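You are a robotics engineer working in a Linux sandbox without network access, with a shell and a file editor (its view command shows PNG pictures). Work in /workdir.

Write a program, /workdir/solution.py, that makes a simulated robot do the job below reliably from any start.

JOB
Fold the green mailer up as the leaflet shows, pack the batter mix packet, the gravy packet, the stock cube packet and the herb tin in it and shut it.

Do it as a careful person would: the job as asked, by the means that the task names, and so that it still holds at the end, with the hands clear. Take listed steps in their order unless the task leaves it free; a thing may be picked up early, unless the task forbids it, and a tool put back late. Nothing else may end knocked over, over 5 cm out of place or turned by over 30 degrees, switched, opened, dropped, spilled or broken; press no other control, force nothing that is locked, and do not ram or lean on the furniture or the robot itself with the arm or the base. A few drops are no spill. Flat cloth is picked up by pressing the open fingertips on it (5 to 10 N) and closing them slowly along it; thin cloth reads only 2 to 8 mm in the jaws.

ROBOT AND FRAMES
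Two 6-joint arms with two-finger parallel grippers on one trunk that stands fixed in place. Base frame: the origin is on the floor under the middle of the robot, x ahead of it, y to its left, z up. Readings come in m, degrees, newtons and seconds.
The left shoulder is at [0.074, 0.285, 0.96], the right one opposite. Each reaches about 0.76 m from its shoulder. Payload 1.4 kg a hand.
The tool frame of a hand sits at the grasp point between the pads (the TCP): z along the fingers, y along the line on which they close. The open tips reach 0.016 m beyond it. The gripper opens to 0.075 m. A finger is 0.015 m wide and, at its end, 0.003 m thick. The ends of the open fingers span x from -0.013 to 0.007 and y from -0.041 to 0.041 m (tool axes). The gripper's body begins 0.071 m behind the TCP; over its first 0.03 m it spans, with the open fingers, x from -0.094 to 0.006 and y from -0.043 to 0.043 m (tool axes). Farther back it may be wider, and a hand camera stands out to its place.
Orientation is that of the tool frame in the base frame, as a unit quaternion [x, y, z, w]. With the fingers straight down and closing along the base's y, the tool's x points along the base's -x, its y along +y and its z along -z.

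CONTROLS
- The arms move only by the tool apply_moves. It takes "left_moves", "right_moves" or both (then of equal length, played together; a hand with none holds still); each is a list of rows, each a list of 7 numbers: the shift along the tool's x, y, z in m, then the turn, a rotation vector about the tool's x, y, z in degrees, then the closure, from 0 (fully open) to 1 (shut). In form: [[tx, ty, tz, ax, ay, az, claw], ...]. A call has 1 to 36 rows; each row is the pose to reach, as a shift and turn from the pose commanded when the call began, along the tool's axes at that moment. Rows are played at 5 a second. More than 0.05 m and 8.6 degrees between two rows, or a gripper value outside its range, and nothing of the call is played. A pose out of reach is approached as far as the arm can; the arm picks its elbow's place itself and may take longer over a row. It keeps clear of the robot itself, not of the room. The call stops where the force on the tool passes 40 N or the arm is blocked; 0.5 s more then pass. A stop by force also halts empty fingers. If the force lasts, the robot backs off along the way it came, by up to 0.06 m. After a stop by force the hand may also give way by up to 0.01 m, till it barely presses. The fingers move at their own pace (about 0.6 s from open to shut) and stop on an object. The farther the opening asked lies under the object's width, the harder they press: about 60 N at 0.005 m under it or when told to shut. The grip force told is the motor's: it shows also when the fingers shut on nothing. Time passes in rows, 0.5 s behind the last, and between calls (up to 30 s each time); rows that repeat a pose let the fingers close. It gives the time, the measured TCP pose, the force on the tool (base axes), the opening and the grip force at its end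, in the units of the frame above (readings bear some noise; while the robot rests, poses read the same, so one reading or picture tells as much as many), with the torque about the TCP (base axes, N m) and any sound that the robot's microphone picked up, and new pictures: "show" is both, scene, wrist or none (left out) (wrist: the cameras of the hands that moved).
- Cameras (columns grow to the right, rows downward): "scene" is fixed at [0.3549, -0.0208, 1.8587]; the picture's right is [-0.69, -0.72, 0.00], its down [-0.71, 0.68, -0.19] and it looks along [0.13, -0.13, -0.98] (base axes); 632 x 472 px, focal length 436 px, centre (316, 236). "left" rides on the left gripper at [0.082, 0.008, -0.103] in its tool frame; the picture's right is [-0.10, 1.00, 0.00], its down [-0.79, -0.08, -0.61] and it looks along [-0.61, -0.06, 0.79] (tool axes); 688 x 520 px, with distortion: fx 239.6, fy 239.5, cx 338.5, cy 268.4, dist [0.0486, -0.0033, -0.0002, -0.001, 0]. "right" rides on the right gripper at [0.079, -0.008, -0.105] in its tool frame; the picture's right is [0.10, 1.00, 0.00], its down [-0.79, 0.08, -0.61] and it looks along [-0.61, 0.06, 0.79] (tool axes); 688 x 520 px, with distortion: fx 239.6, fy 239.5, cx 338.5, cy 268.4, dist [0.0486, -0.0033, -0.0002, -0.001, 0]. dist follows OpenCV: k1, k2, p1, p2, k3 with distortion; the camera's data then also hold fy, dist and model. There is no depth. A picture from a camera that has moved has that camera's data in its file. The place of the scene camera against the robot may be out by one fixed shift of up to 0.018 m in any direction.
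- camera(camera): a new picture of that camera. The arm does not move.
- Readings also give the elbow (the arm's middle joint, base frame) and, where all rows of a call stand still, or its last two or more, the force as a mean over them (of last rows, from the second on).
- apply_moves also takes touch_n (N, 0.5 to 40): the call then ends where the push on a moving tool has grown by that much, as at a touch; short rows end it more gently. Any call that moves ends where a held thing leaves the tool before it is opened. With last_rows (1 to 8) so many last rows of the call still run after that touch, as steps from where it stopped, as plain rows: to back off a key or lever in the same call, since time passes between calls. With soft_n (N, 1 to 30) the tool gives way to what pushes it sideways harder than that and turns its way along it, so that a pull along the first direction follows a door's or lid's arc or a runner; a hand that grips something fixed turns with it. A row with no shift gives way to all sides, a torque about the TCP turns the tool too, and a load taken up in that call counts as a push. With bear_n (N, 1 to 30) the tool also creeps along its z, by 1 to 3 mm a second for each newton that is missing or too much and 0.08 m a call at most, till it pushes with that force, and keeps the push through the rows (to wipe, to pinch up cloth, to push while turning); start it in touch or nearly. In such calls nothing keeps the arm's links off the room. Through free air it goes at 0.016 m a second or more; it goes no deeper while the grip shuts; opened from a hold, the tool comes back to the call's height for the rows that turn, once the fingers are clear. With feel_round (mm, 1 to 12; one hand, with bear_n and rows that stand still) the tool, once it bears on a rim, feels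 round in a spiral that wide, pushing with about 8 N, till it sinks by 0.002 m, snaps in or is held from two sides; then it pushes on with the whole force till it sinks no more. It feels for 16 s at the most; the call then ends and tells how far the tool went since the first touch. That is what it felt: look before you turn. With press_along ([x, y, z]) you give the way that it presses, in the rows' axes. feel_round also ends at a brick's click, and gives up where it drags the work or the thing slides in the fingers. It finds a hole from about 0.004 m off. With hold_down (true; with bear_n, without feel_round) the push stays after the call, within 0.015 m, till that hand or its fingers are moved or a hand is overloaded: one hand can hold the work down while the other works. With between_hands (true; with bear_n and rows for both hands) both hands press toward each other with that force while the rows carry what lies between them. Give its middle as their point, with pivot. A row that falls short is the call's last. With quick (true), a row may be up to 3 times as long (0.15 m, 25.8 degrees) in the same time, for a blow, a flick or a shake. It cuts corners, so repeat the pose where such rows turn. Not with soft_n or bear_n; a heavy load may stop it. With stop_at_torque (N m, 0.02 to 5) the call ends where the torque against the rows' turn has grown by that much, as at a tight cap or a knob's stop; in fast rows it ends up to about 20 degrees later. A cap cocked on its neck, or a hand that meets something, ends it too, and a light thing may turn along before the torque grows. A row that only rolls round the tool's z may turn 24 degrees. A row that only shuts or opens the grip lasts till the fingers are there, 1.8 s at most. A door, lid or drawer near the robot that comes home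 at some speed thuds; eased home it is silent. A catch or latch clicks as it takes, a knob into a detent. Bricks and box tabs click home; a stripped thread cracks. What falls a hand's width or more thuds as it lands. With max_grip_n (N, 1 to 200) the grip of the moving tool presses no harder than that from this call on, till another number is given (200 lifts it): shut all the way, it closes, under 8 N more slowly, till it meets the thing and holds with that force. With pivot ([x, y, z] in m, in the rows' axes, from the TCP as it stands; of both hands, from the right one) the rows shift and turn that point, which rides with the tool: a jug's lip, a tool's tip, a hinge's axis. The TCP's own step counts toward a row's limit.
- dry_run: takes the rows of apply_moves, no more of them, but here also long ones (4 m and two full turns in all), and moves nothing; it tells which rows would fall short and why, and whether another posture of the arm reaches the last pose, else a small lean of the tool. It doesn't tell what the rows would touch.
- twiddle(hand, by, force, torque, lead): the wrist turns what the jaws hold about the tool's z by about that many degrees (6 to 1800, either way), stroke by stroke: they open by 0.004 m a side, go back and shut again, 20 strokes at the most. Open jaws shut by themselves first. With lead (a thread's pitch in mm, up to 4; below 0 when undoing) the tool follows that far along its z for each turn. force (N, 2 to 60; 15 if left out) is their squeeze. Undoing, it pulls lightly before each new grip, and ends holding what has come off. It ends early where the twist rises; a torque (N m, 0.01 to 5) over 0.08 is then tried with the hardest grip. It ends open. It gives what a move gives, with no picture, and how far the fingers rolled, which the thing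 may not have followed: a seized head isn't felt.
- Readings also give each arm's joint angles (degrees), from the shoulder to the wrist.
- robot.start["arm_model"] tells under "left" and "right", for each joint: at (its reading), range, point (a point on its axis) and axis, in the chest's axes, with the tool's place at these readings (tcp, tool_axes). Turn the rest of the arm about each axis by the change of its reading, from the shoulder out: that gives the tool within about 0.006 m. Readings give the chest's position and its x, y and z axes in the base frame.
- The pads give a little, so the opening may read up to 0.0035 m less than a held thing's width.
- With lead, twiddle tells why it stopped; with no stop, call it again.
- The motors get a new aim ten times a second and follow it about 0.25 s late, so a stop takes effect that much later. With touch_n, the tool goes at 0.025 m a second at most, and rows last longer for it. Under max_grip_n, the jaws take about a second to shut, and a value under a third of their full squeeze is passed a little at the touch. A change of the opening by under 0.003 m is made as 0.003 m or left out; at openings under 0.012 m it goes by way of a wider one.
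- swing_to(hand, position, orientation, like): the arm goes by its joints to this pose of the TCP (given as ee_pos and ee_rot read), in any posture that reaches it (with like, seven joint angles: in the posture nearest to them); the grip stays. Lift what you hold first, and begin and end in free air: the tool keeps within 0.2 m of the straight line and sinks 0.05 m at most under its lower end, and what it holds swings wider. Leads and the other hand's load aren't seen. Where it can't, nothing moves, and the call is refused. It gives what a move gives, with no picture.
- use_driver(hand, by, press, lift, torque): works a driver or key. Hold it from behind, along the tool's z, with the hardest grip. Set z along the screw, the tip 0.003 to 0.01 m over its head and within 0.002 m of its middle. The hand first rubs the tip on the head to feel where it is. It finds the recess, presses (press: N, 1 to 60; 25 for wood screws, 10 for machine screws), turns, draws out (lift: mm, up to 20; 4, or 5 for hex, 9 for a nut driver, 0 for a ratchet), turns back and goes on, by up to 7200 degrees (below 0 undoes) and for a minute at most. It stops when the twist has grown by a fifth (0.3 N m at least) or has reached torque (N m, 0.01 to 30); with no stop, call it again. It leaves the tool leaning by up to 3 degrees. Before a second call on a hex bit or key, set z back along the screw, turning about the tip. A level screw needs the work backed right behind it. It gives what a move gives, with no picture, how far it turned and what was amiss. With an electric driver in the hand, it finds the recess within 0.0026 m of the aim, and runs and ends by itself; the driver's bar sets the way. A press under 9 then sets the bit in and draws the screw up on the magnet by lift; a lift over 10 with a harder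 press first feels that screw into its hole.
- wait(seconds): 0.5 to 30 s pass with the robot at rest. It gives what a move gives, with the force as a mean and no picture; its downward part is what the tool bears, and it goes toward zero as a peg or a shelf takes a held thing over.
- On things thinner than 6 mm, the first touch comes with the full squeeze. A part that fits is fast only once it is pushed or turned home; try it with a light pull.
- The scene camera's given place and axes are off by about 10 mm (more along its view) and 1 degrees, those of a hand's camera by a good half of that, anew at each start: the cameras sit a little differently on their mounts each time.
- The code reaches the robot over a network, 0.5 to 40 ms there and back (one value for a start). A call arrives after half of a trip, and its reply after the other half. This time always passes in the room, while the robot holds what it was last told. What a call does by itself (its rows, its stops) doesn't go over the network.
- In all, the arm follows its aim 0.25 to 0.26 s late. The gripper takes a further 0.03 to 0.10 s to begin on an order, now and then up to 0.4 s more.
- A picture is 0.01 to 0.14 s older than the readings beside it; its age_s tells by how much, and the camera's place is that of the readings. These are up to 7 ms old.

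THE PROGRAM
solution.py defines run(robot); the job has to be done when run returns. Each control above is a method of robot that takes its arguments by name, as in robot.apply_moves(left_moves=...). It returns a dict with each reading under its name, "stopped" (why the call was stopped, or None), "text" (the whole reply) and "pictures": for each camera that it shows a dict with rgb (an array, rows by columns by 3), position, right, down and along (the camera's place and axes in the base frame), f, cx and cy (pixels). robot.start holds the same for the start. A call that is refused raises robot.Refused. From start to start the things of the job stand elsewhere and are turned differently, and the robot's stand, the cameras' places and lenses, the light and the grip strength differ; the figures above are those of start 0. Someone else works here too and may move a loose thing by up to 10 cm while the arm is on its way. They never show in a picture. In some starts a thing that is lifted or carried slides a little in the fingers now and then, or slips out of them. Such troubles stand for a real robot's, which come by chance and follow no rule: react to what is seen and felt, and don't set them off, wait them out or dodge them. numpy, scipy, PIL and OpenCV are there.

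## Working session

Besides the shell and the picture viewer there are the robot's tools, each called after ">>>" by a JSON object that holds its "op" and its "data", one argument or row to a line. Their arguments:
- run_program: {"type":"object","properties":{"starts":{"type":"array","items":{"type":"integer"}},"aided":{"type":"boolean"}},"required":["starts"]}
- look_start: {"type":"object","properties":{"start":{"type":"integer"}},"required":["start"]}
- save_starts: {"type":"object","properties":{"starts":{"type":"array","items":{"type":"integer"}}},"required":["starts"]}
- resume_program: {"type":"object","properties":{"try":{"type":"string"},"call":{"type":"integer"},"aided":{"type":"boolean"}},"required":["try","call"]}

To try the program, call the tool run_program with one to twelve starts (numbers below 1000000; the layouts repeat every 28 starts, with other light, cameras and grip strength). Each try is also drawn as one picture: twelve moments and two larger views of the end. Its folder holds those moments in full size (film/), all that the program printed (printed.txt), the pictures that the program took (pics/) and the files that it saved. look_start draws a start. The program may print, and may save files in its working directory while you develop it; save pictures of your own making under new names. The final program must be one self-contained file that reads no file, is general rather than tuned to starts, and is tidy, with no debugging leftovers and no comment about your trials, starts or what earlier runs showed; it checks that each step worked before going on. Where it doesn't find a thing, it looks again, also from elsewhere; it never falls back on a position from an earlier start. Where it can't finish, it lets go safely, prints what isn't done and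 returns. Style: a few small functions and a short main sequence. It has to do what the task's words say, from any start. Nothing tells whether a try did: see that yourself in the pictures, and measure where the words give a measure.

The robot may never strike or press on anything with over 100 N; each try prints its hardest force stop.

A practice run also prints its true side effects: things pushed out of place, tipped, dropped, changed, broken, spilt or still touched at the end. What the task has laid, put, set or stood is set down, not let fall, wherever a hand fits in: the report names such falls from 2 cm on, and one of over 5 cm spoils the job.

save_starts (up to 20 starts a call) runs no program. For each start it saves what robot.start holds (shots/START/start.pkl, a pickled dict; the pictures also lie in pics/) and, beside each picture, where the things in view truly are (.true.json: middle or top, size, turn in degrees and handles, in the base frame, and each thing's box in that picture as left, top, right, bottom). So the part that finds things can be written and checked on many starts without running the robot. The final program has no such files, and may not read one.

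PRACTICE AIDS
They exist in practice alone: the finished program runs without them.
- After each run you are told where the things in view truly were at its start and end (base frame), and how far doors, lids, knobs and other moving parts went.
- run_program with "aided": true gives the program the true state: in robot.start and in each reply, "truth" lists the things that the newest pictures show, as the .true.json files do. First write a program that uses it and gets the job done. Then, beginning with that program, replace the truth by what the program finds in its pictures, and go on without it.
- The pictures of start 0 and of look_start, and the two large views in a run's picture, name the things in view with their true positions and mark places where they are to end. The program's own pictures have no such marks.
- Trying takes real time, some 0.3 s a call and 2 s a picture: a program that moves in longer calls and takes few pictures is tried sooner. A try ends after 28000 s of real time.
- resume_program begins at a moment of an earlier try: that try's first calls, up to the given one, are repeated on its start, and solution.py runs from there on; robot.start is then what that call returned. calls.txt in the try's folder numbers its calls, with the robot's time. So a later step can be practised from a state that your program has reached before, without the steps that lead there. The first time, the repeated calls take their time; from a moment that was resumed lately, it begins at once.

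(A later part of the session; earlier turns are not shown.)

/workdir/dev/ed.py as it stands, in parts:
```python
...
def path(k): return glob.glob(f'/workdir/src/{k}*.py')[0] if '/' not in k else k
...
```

View /workdir/view/open_154.png

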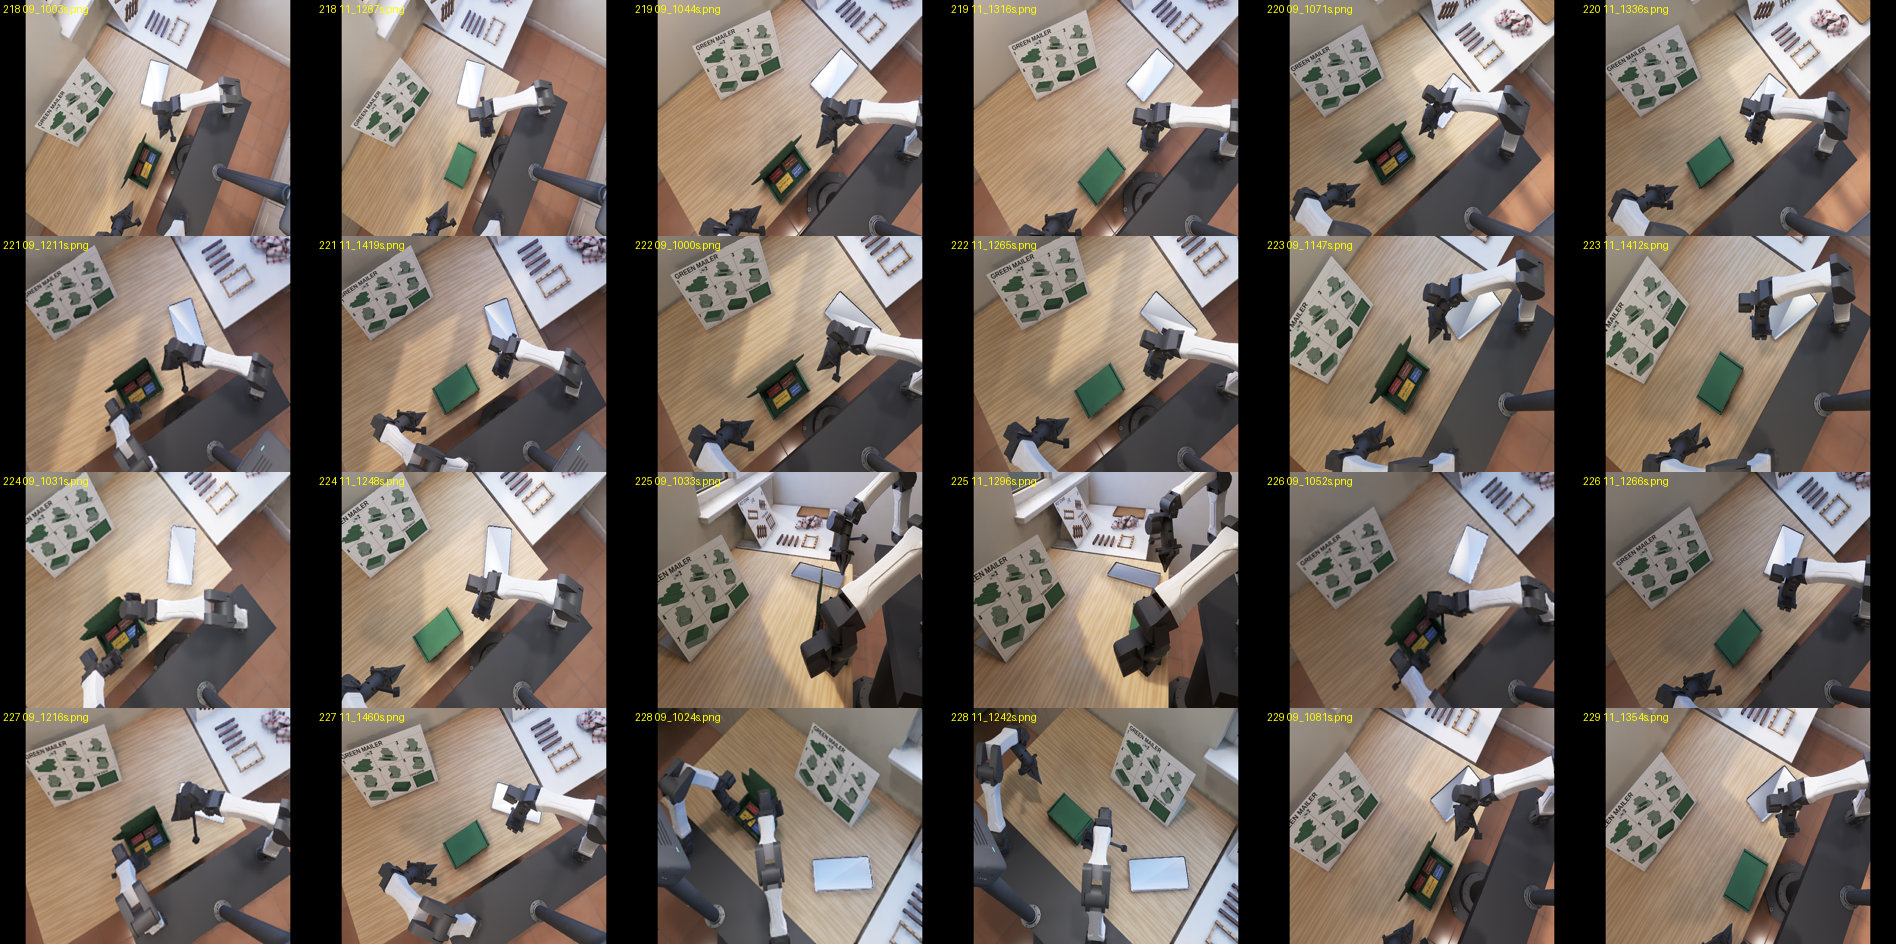

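View /workdir/view/inside_154.png

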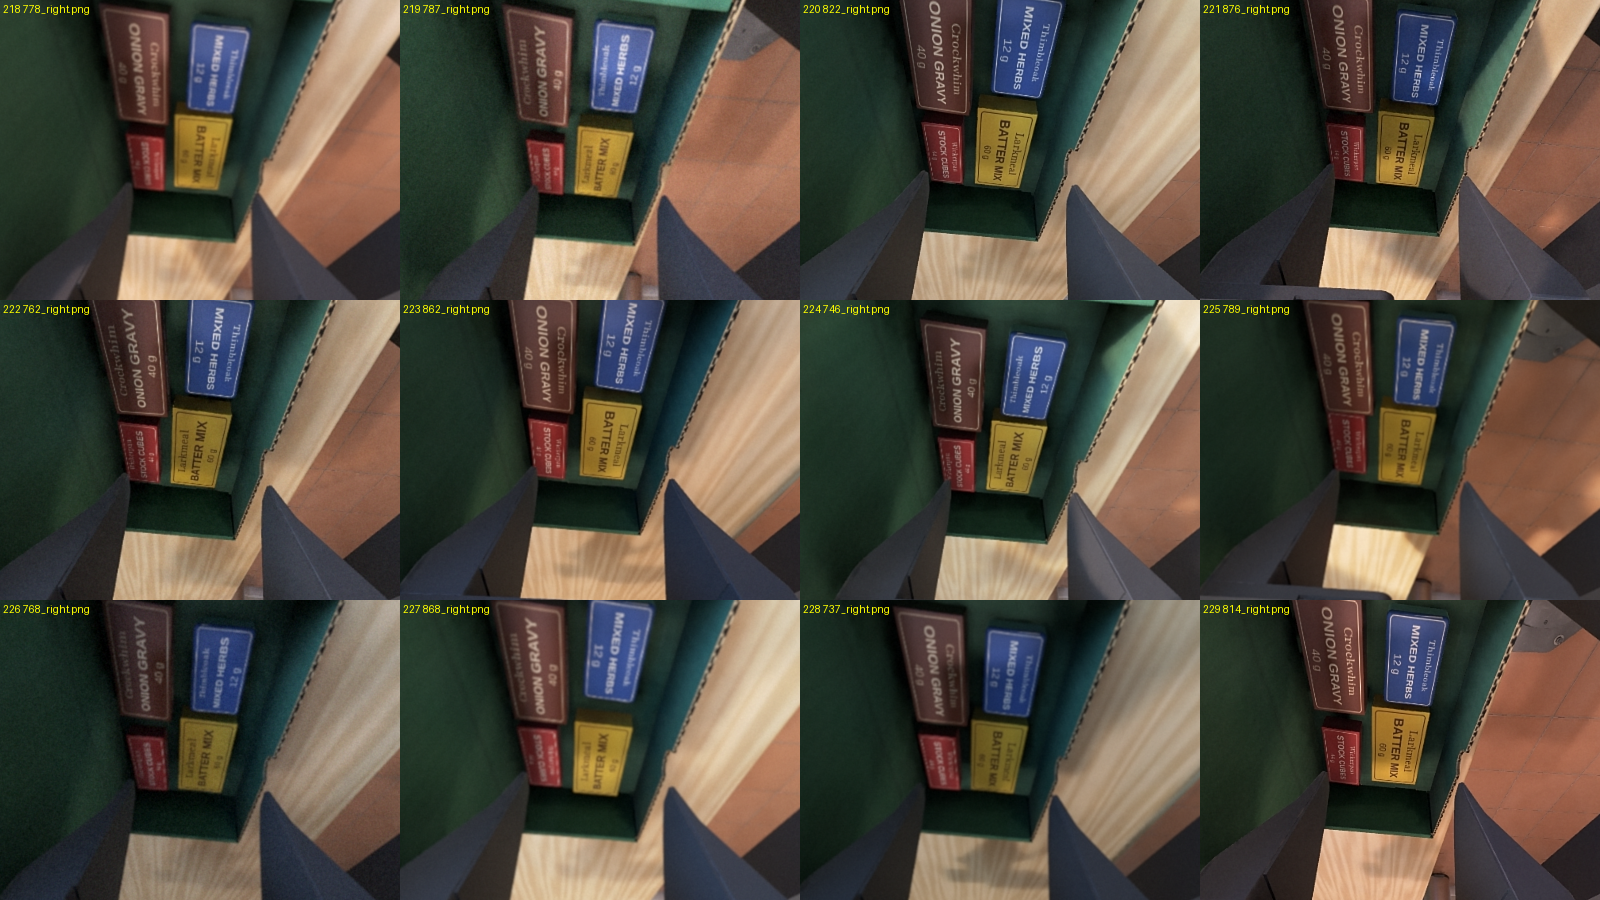

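View /workdir/runs/154_start223/film.png

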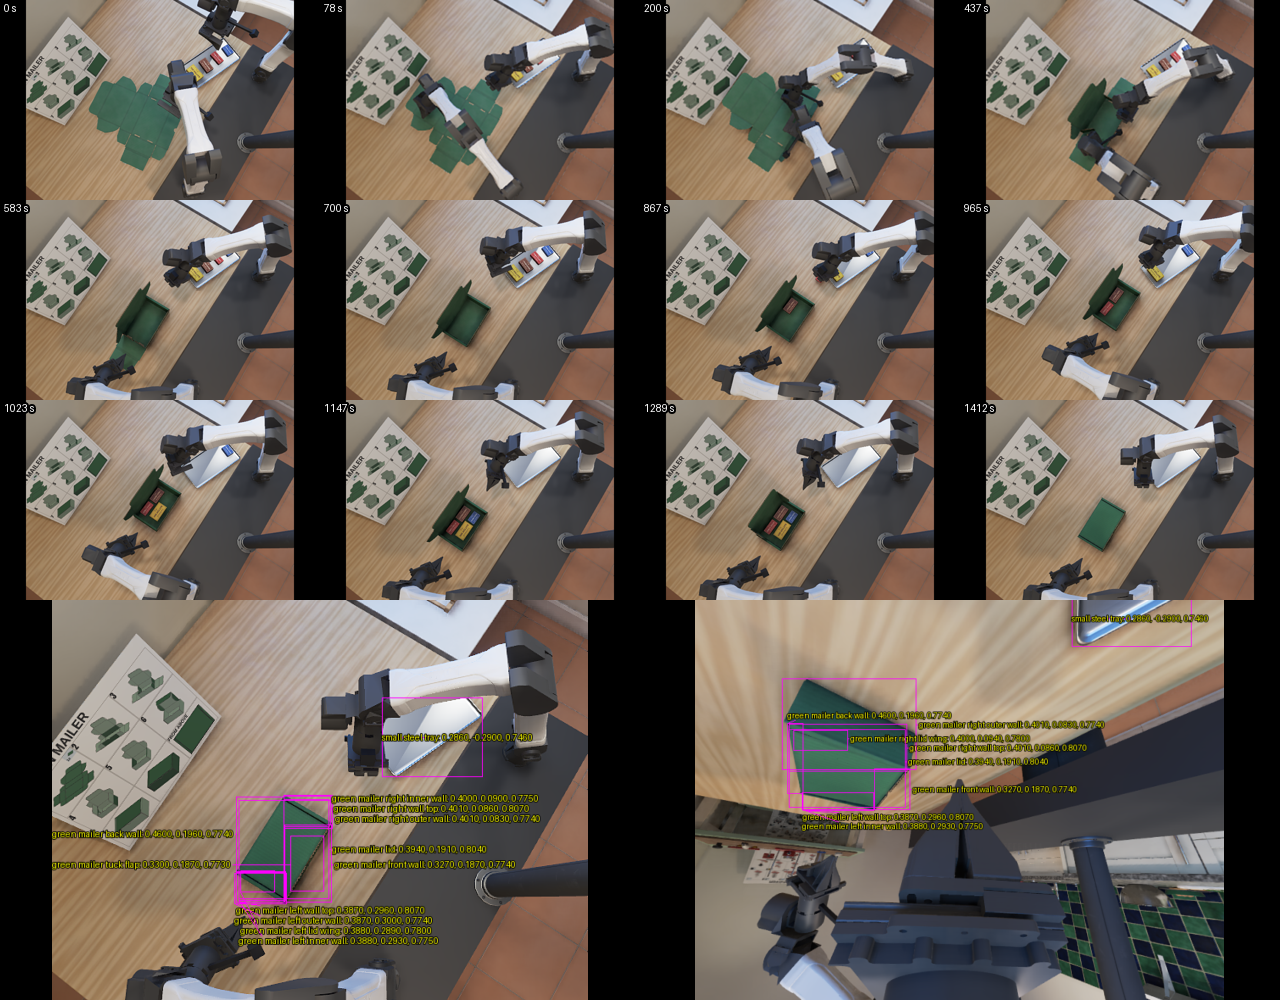

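```bash
cd /workdir; cmp solution.py sol_154.py && echo same; ls runs/154_start223; head -3 runs/154_start223/calls.txt | cut -c1-220; for s in 218 219 220 221 222 223 224 225 226 227 228 229; do echo "== $s"; grep -inE "thud|left the|leaves|slip|limit|reach|blocked" runs/154_start$s/calls.txt | cut -c1-260 | head -6; done
```

```text
same
calls.txt
film
film.png
pics
printed.txt
solution.py
1 3.6 s apply_moves
2 7.9 s apply_moves
3 7.9 s camera
== 218
== 219
== 220
== 221
== 222
== 223
== 224
== 225
== 226
== 227
== 228
== 229
```

```bash
cd /workdir && grep -nE "^import|^from" solution.py; grep -n "print(" solution.py; grep -niE "start [0-9]|trial|earlier run|debug|todo|layout" solution.py | head; tail -50 solution.py
```

```text
10:import re
11:from collections import Counter, namedtuple
12:from contextlib import suppress
14:import cv2
15:import numpy as np
16:from scipy.ndimage import map_coordinates
17:from scipy.optimize import least_squares
18:from scipy.spatial.distance import cdist
19:from scipy.spatial.transform import Rotation
992:            print(f'Stopped in {action.__name__}: {stop}')
2037:        print('Letting go:', trouble)
2047:            print('Not done:', '; '.join(name for name, _ in STEPS[number:]))
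2049:    print('The mailer is folded, packed and shut.')
    inside = likeness(view, rig.lens(view), item, Top(24 * UP), (96, 63))
    return np.sum(inside > 0) * CELL ** 2 > 0.35 * item.size[0] * item.size[1]


def pack(rig):
    """Pack first what is easy to reach, and at the end see that none has been pushed aside."""
    def remoteness(item):
        aim = taking(rig.right, search(rig, item))
        return 0 if aim.gap else rig.right.from_shoulder(aim.place)[0]

    for item in [*sorted((item for item in ITEMS if item not in rig.set_in), key=remoteness), *ITEMS]:
        until(rig, lambda: is_packed(rig, item), pack_item, item)
    rig.right.stand_back()
    rig.spot = BEST_SPOT


# ---------------------------------------------------------------- the job

STEPS = (
    ('find the mailer', survey),
    ('lay it within reach', lambda rig: repeat(rig, lambda: lies_at(rig, rig.spot), slide_blank, tries=5)),
    ('fold the front wall', lambda rig: until(rig, lambda: rig.angle('front') > 84, raise_front)),
    ('fold the back wall', lambda rig: until(rig, lambda: rig.angle('back') > 82, raise_back)),
    ('fold the ears in', lambda rig: fold_on_both_sides(rig, EARS)),
    ('fold the side walls', fold_side_walls),
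    ('pack the packets and the tin', pack),
    ("fold the lid's wings", fold_wings),
    ('fold the tuck flap and shut the lid', shut_lid),
)


def succeeds(rig, *steps):
    """Take steps, and let go of everything if one of them fails."""
    try:
        for step in steps:
            step(rig)
    except (Unfinished, Stopped, rig.robot.Refused) as trouble:
        print('Letting go:', trouble)
        let_go(rig)
        return False
    return True


def run(robot):
    rig = Rig(robot)
    for number, (_, step) in enumerate(STEPS):
        if not succeeds(rig, step) and not succeeds(rig, look_it_over, step):
            print('Not done:', '; '.join(name for name, _ in STEPS[number:]))
            return
    print('The mailer is folded, packed and shut.')
```

```bash
cd /workdir && ls runs/154_start223/pics | grep png | awk -F_ '$1>=600 && $1<=790' | tr '\n' ' ' | cut -c1-2500; echo; awk '$2>=860 && $2<=870' runs/154_start223/calls.txt | head -3; awk '$2>=960 && $2<=970' runs/154_start223/calls.txt | head -3; sed -n '/^def pack_item/,/^def is_packed/p' solution.py; ls runs/154_start221/film runs/154_start227/film
```

```text
609_scene.png 610_left.png 611_right.png 613_right.png 615_right.png 616_scene.png 618_right.png 636_scene.png 637_left.png 638_right.png 640_right.png 642_right.png 645_left.png 660_left.png 663_scene.png 664_left.png 665_right.png 667_right.png 669_right.png 671_right.png 673_right.png 692_right.png 693_scene.png 694_left.png 695_right.png 710_scene.png 711_left.png 712_right.png 714_right.png 716_right.png 717_scene.png 720_left.png 736_left.png 739_scene.png 740_left.png 741_right.png 743_right.png 745_right.png 746_scene.png 748_right.png 750_right.png 764_right.png 765_scene.png 766_left.png 767_right.png 782_scene.png 783_left.png 784_right.png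 786_right.png 788_right.png 789_scene.png 

621 865.7 s apply_moves
622 867.1 s apply_moves
623 867.1 s camera
697 963.4 s apply_moves
698 964.8 s apply_moves
699 964.8 s camera
def pack_item(rig, item, effort):
    """Take an item to its slot. If it can't be set down there, put it back."""
    arm, (top, aim) = rig.right, reach_for(rig, item, effort)
    source = Aim(rig.to_base(aim.place) - TABLE * UP, rig.axes() @ aim.rot, 0)
    pick_up(arm, item, top, aim)
    try:
        rig.set_in[item] = carry_in(rig, item)
    finally:
        if arm.is_carrying():
            arm.move(Aim(vec(*arm.aim().place[:2], 115), force=NO_FORCE))
            arm.travel(shifted(rig.local(source), 110 * UP))
            set_down(arm, rig.local(source))
    if not rig.set_in[item]:
        raise Stopped(f"the {item.name} didn't get to its place")


def is_packed(rig, item):
runs/154_start221/film:
00_0s.png
01_51s.png
02_141s.png
03_263s.png
04_435s.png
05_585s.png
06_728s.png
07_969s.png
08_1054s.png
09_1211s.png
10_1346s.png
11_1419s.png

runs/154_start227/film:
00_0s.png
01_72s.png
02_183s.png
03_388s.png
04_540s.png
05_691s.png
06_869s.png
07_991s.png
08_1054s.png
09_1216s.png
10_1333s.png
11_1460s.png
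```

```bash
cd /workdir && cat > dev/sheet154.py <<'EOF'
import sys, glob, os
from PIL import Image, ImageDraw
run, a, b, out = sys.argv[1], int(sys.argv[2]), int(sys.argv[3]), sys.argv[4]
fs = sorted((f for f in glob.glob(f'runs/{run}/pics/*.png') if a <= int(os.path.basename(f).split('_')[0]) <= b and 'left' not in f), key=lambda f: int(os.path.basename(f).split('_')[0]))
print(len(fs))
fs = fs[:36]
W, H = 316, 238
im = Image.new('RGB', (W * 6, H * ((len(fs) + 5) // 6)))
for i, f in enumerate(fs):
    t = Image.open(f).convert('RGB').resize((W, H))
    ImageDraw.Draw(t).text((3, 3), os.path.basename(f), fill='yellow')
    im.paste(t, (i % 6 * W, i // 6 * H))
im.save(out)
EOF
python3 dev/sheet154.py 154_start223 608 720 view/s223.png; awk '$2>=728 && $2<=735' runs/154_start221/calls.txt | head -1; awk '$2>=969 && $2<=975' runs/154_start221/calls.txt | head -1; sed -n '/^def carry_in/,/^def pack_item/p' solution.py; python3 dev/sheet154.py 154_start221 590 720 view/s221.png
```

```text
24
532 729.2 s apply_moves
719 969.0 s camera
def carry_in(rig, item):
    """Carry an item to its slot and set it down, the hand leaning away from the lid."""
    arm, slot = rig.right, vec(*item.slot, CARD + 1)
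    if arm.from_shoulder(slot)[0] > SLOT_REACH:
        bring_to(rig, vec(rig.spot[0], 110, TABLE))
    aim = astride_item(arm, slot, [180], [-14 * (slot[1] > 0)], 0) or Aim(slot, lean(180, 150, 30), 0)
    for goal in (Aim(vec(min(arm.aim().place[0], 190), -10, 110), aim.rot, 0), shifted(aim, 10 * UP - 100 * aim.rot[:, 2])):
        arm.travel(goal)
        if not arm.is_carrying():
            return False
    rig.glance('right')
    return set_down(arm, aim)


def look_inside(rig):
    rig.right.travel(Aim(vec(10, -10, 115), lean(180, 175, 14), FULL_GAP))
    return rig.glance('right')


def is_inside(top):
    return all(abs(top.place[:2]) < (100, 66))


def reach_for(rig, item, effort):
    """Find an item, bring it and the mailer within reach, and go over it."""
    top = item in rig.set_in and find(rig, look_inside(rig), item, Top(UP), (75, 51))
    if top and is_inside(top):
        return close_in(rig, item, top)
    top = search(rig, item, effort)
    for _ in range(5):
        spot = packing_spot(rig, top)
        if not lies_at(rig, spot) or not rig.set_in:
            bring_to(rig, spot)
            look_inside(rig)
            top = search(rig, item, effort)
        top, aim = close_in(rig, item, top)
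        if aim and aim.gap:
            return top, aim
        if aim:
            draw_nearer(rig.right, aim)
            top = search(rig, item, effort)
    raise Stopped(f'the {item.name} is out of reach')


def pack_item(rig, item, effort):
17
```

View /workdir/view/s223.png

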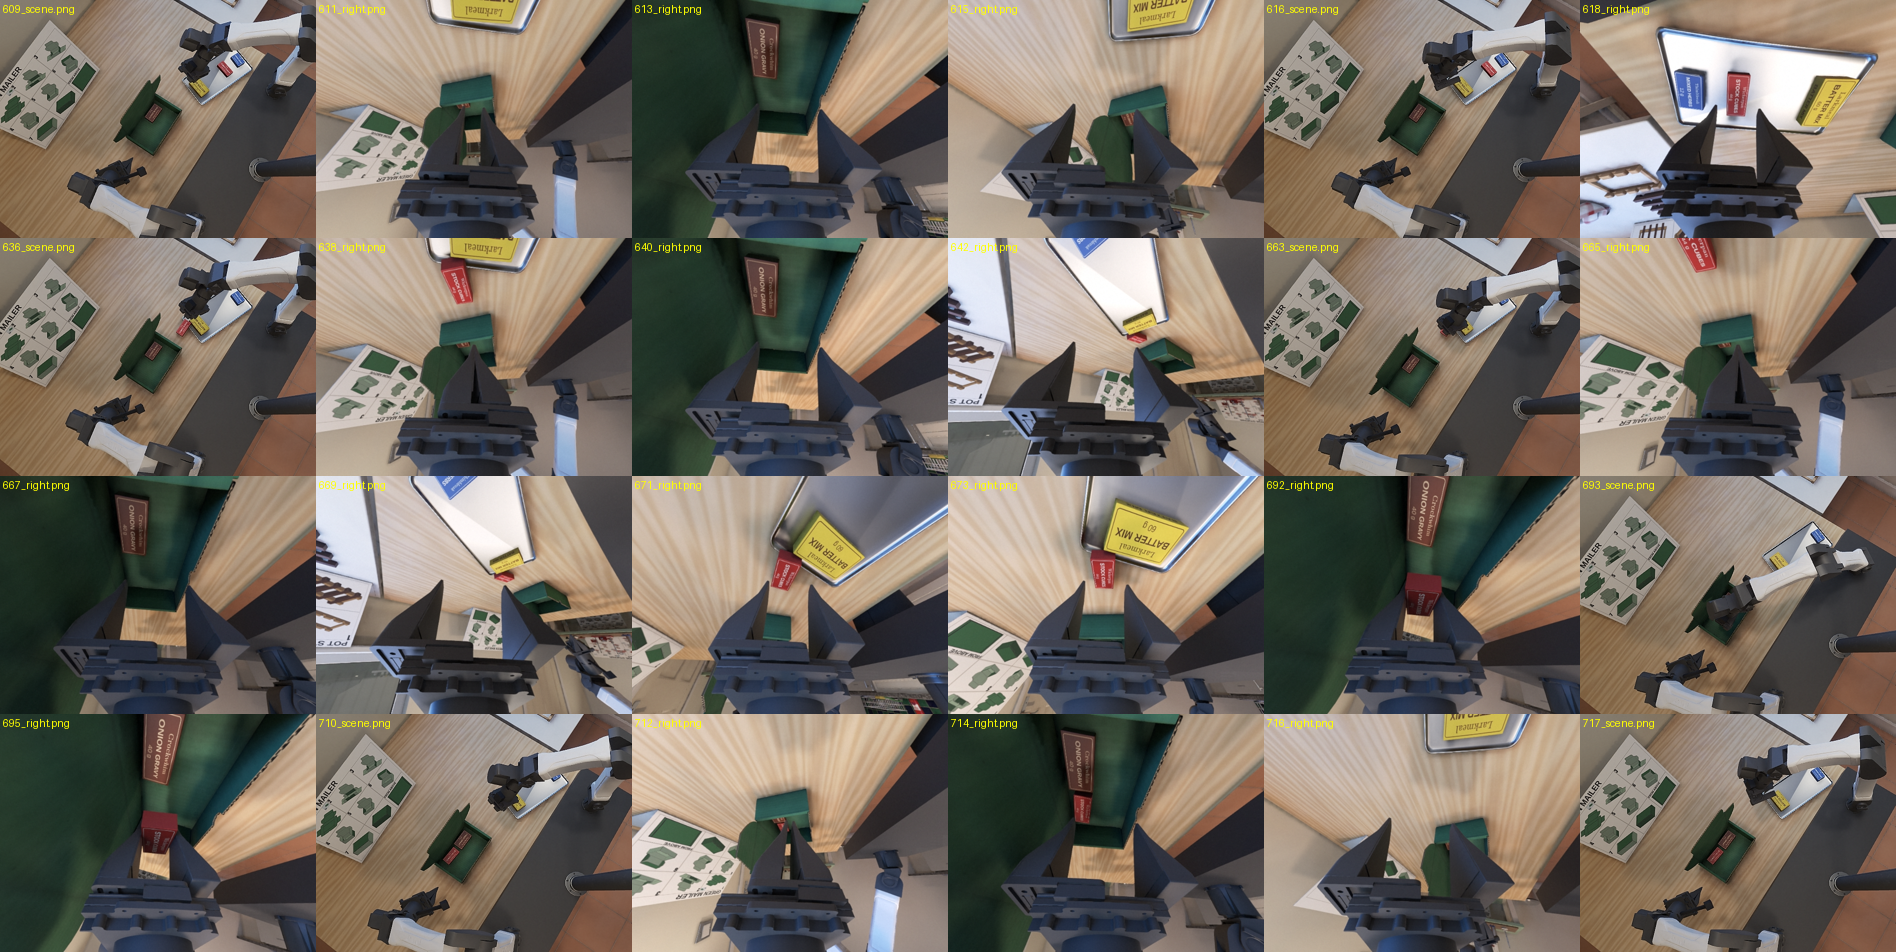

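View /workdir/view/s221.png

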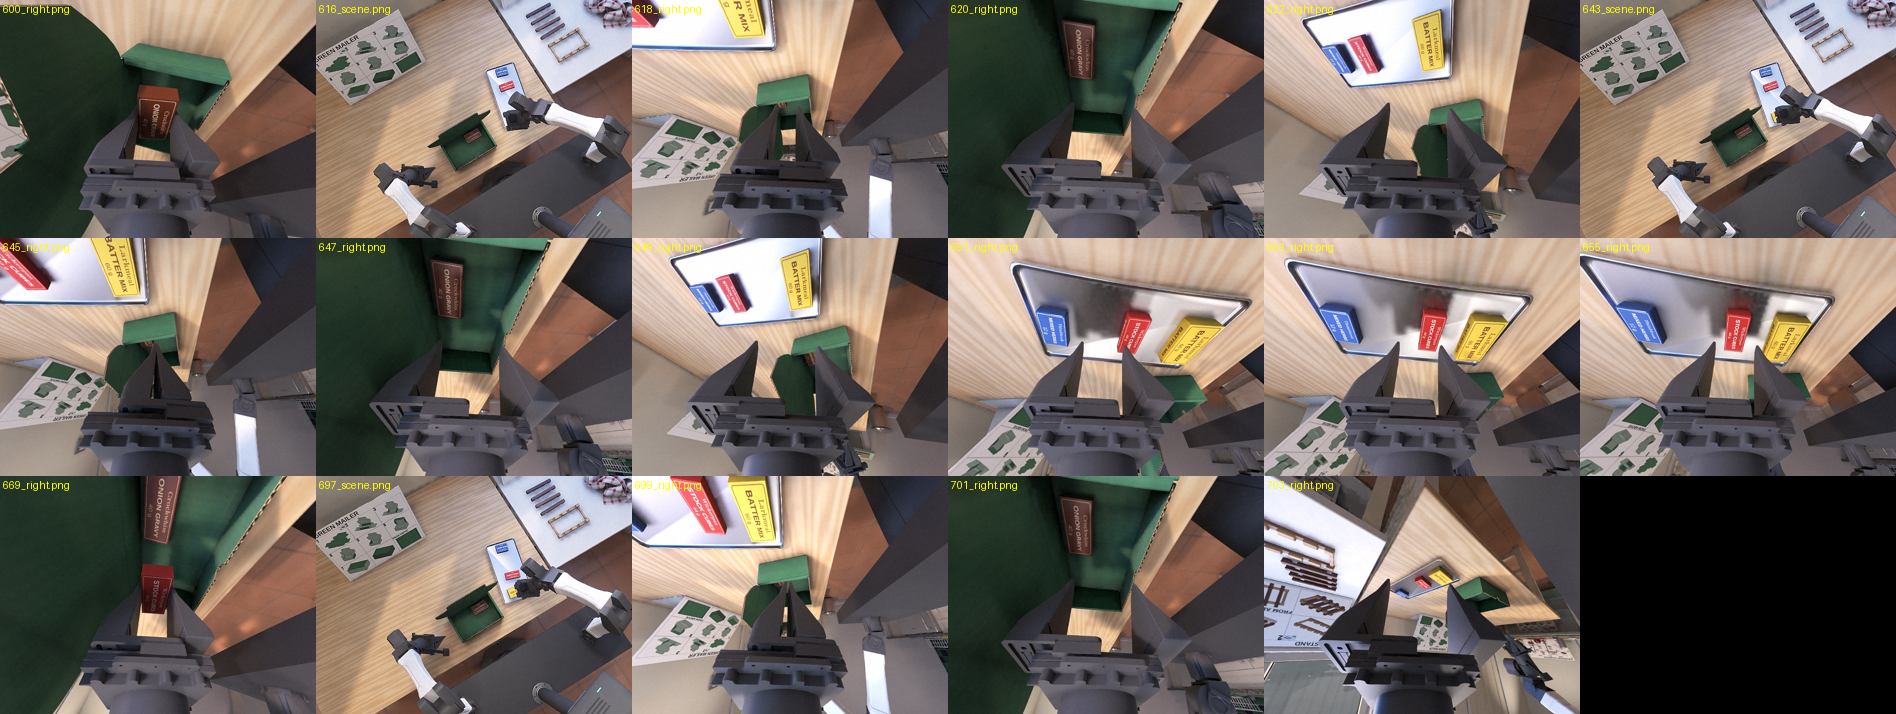

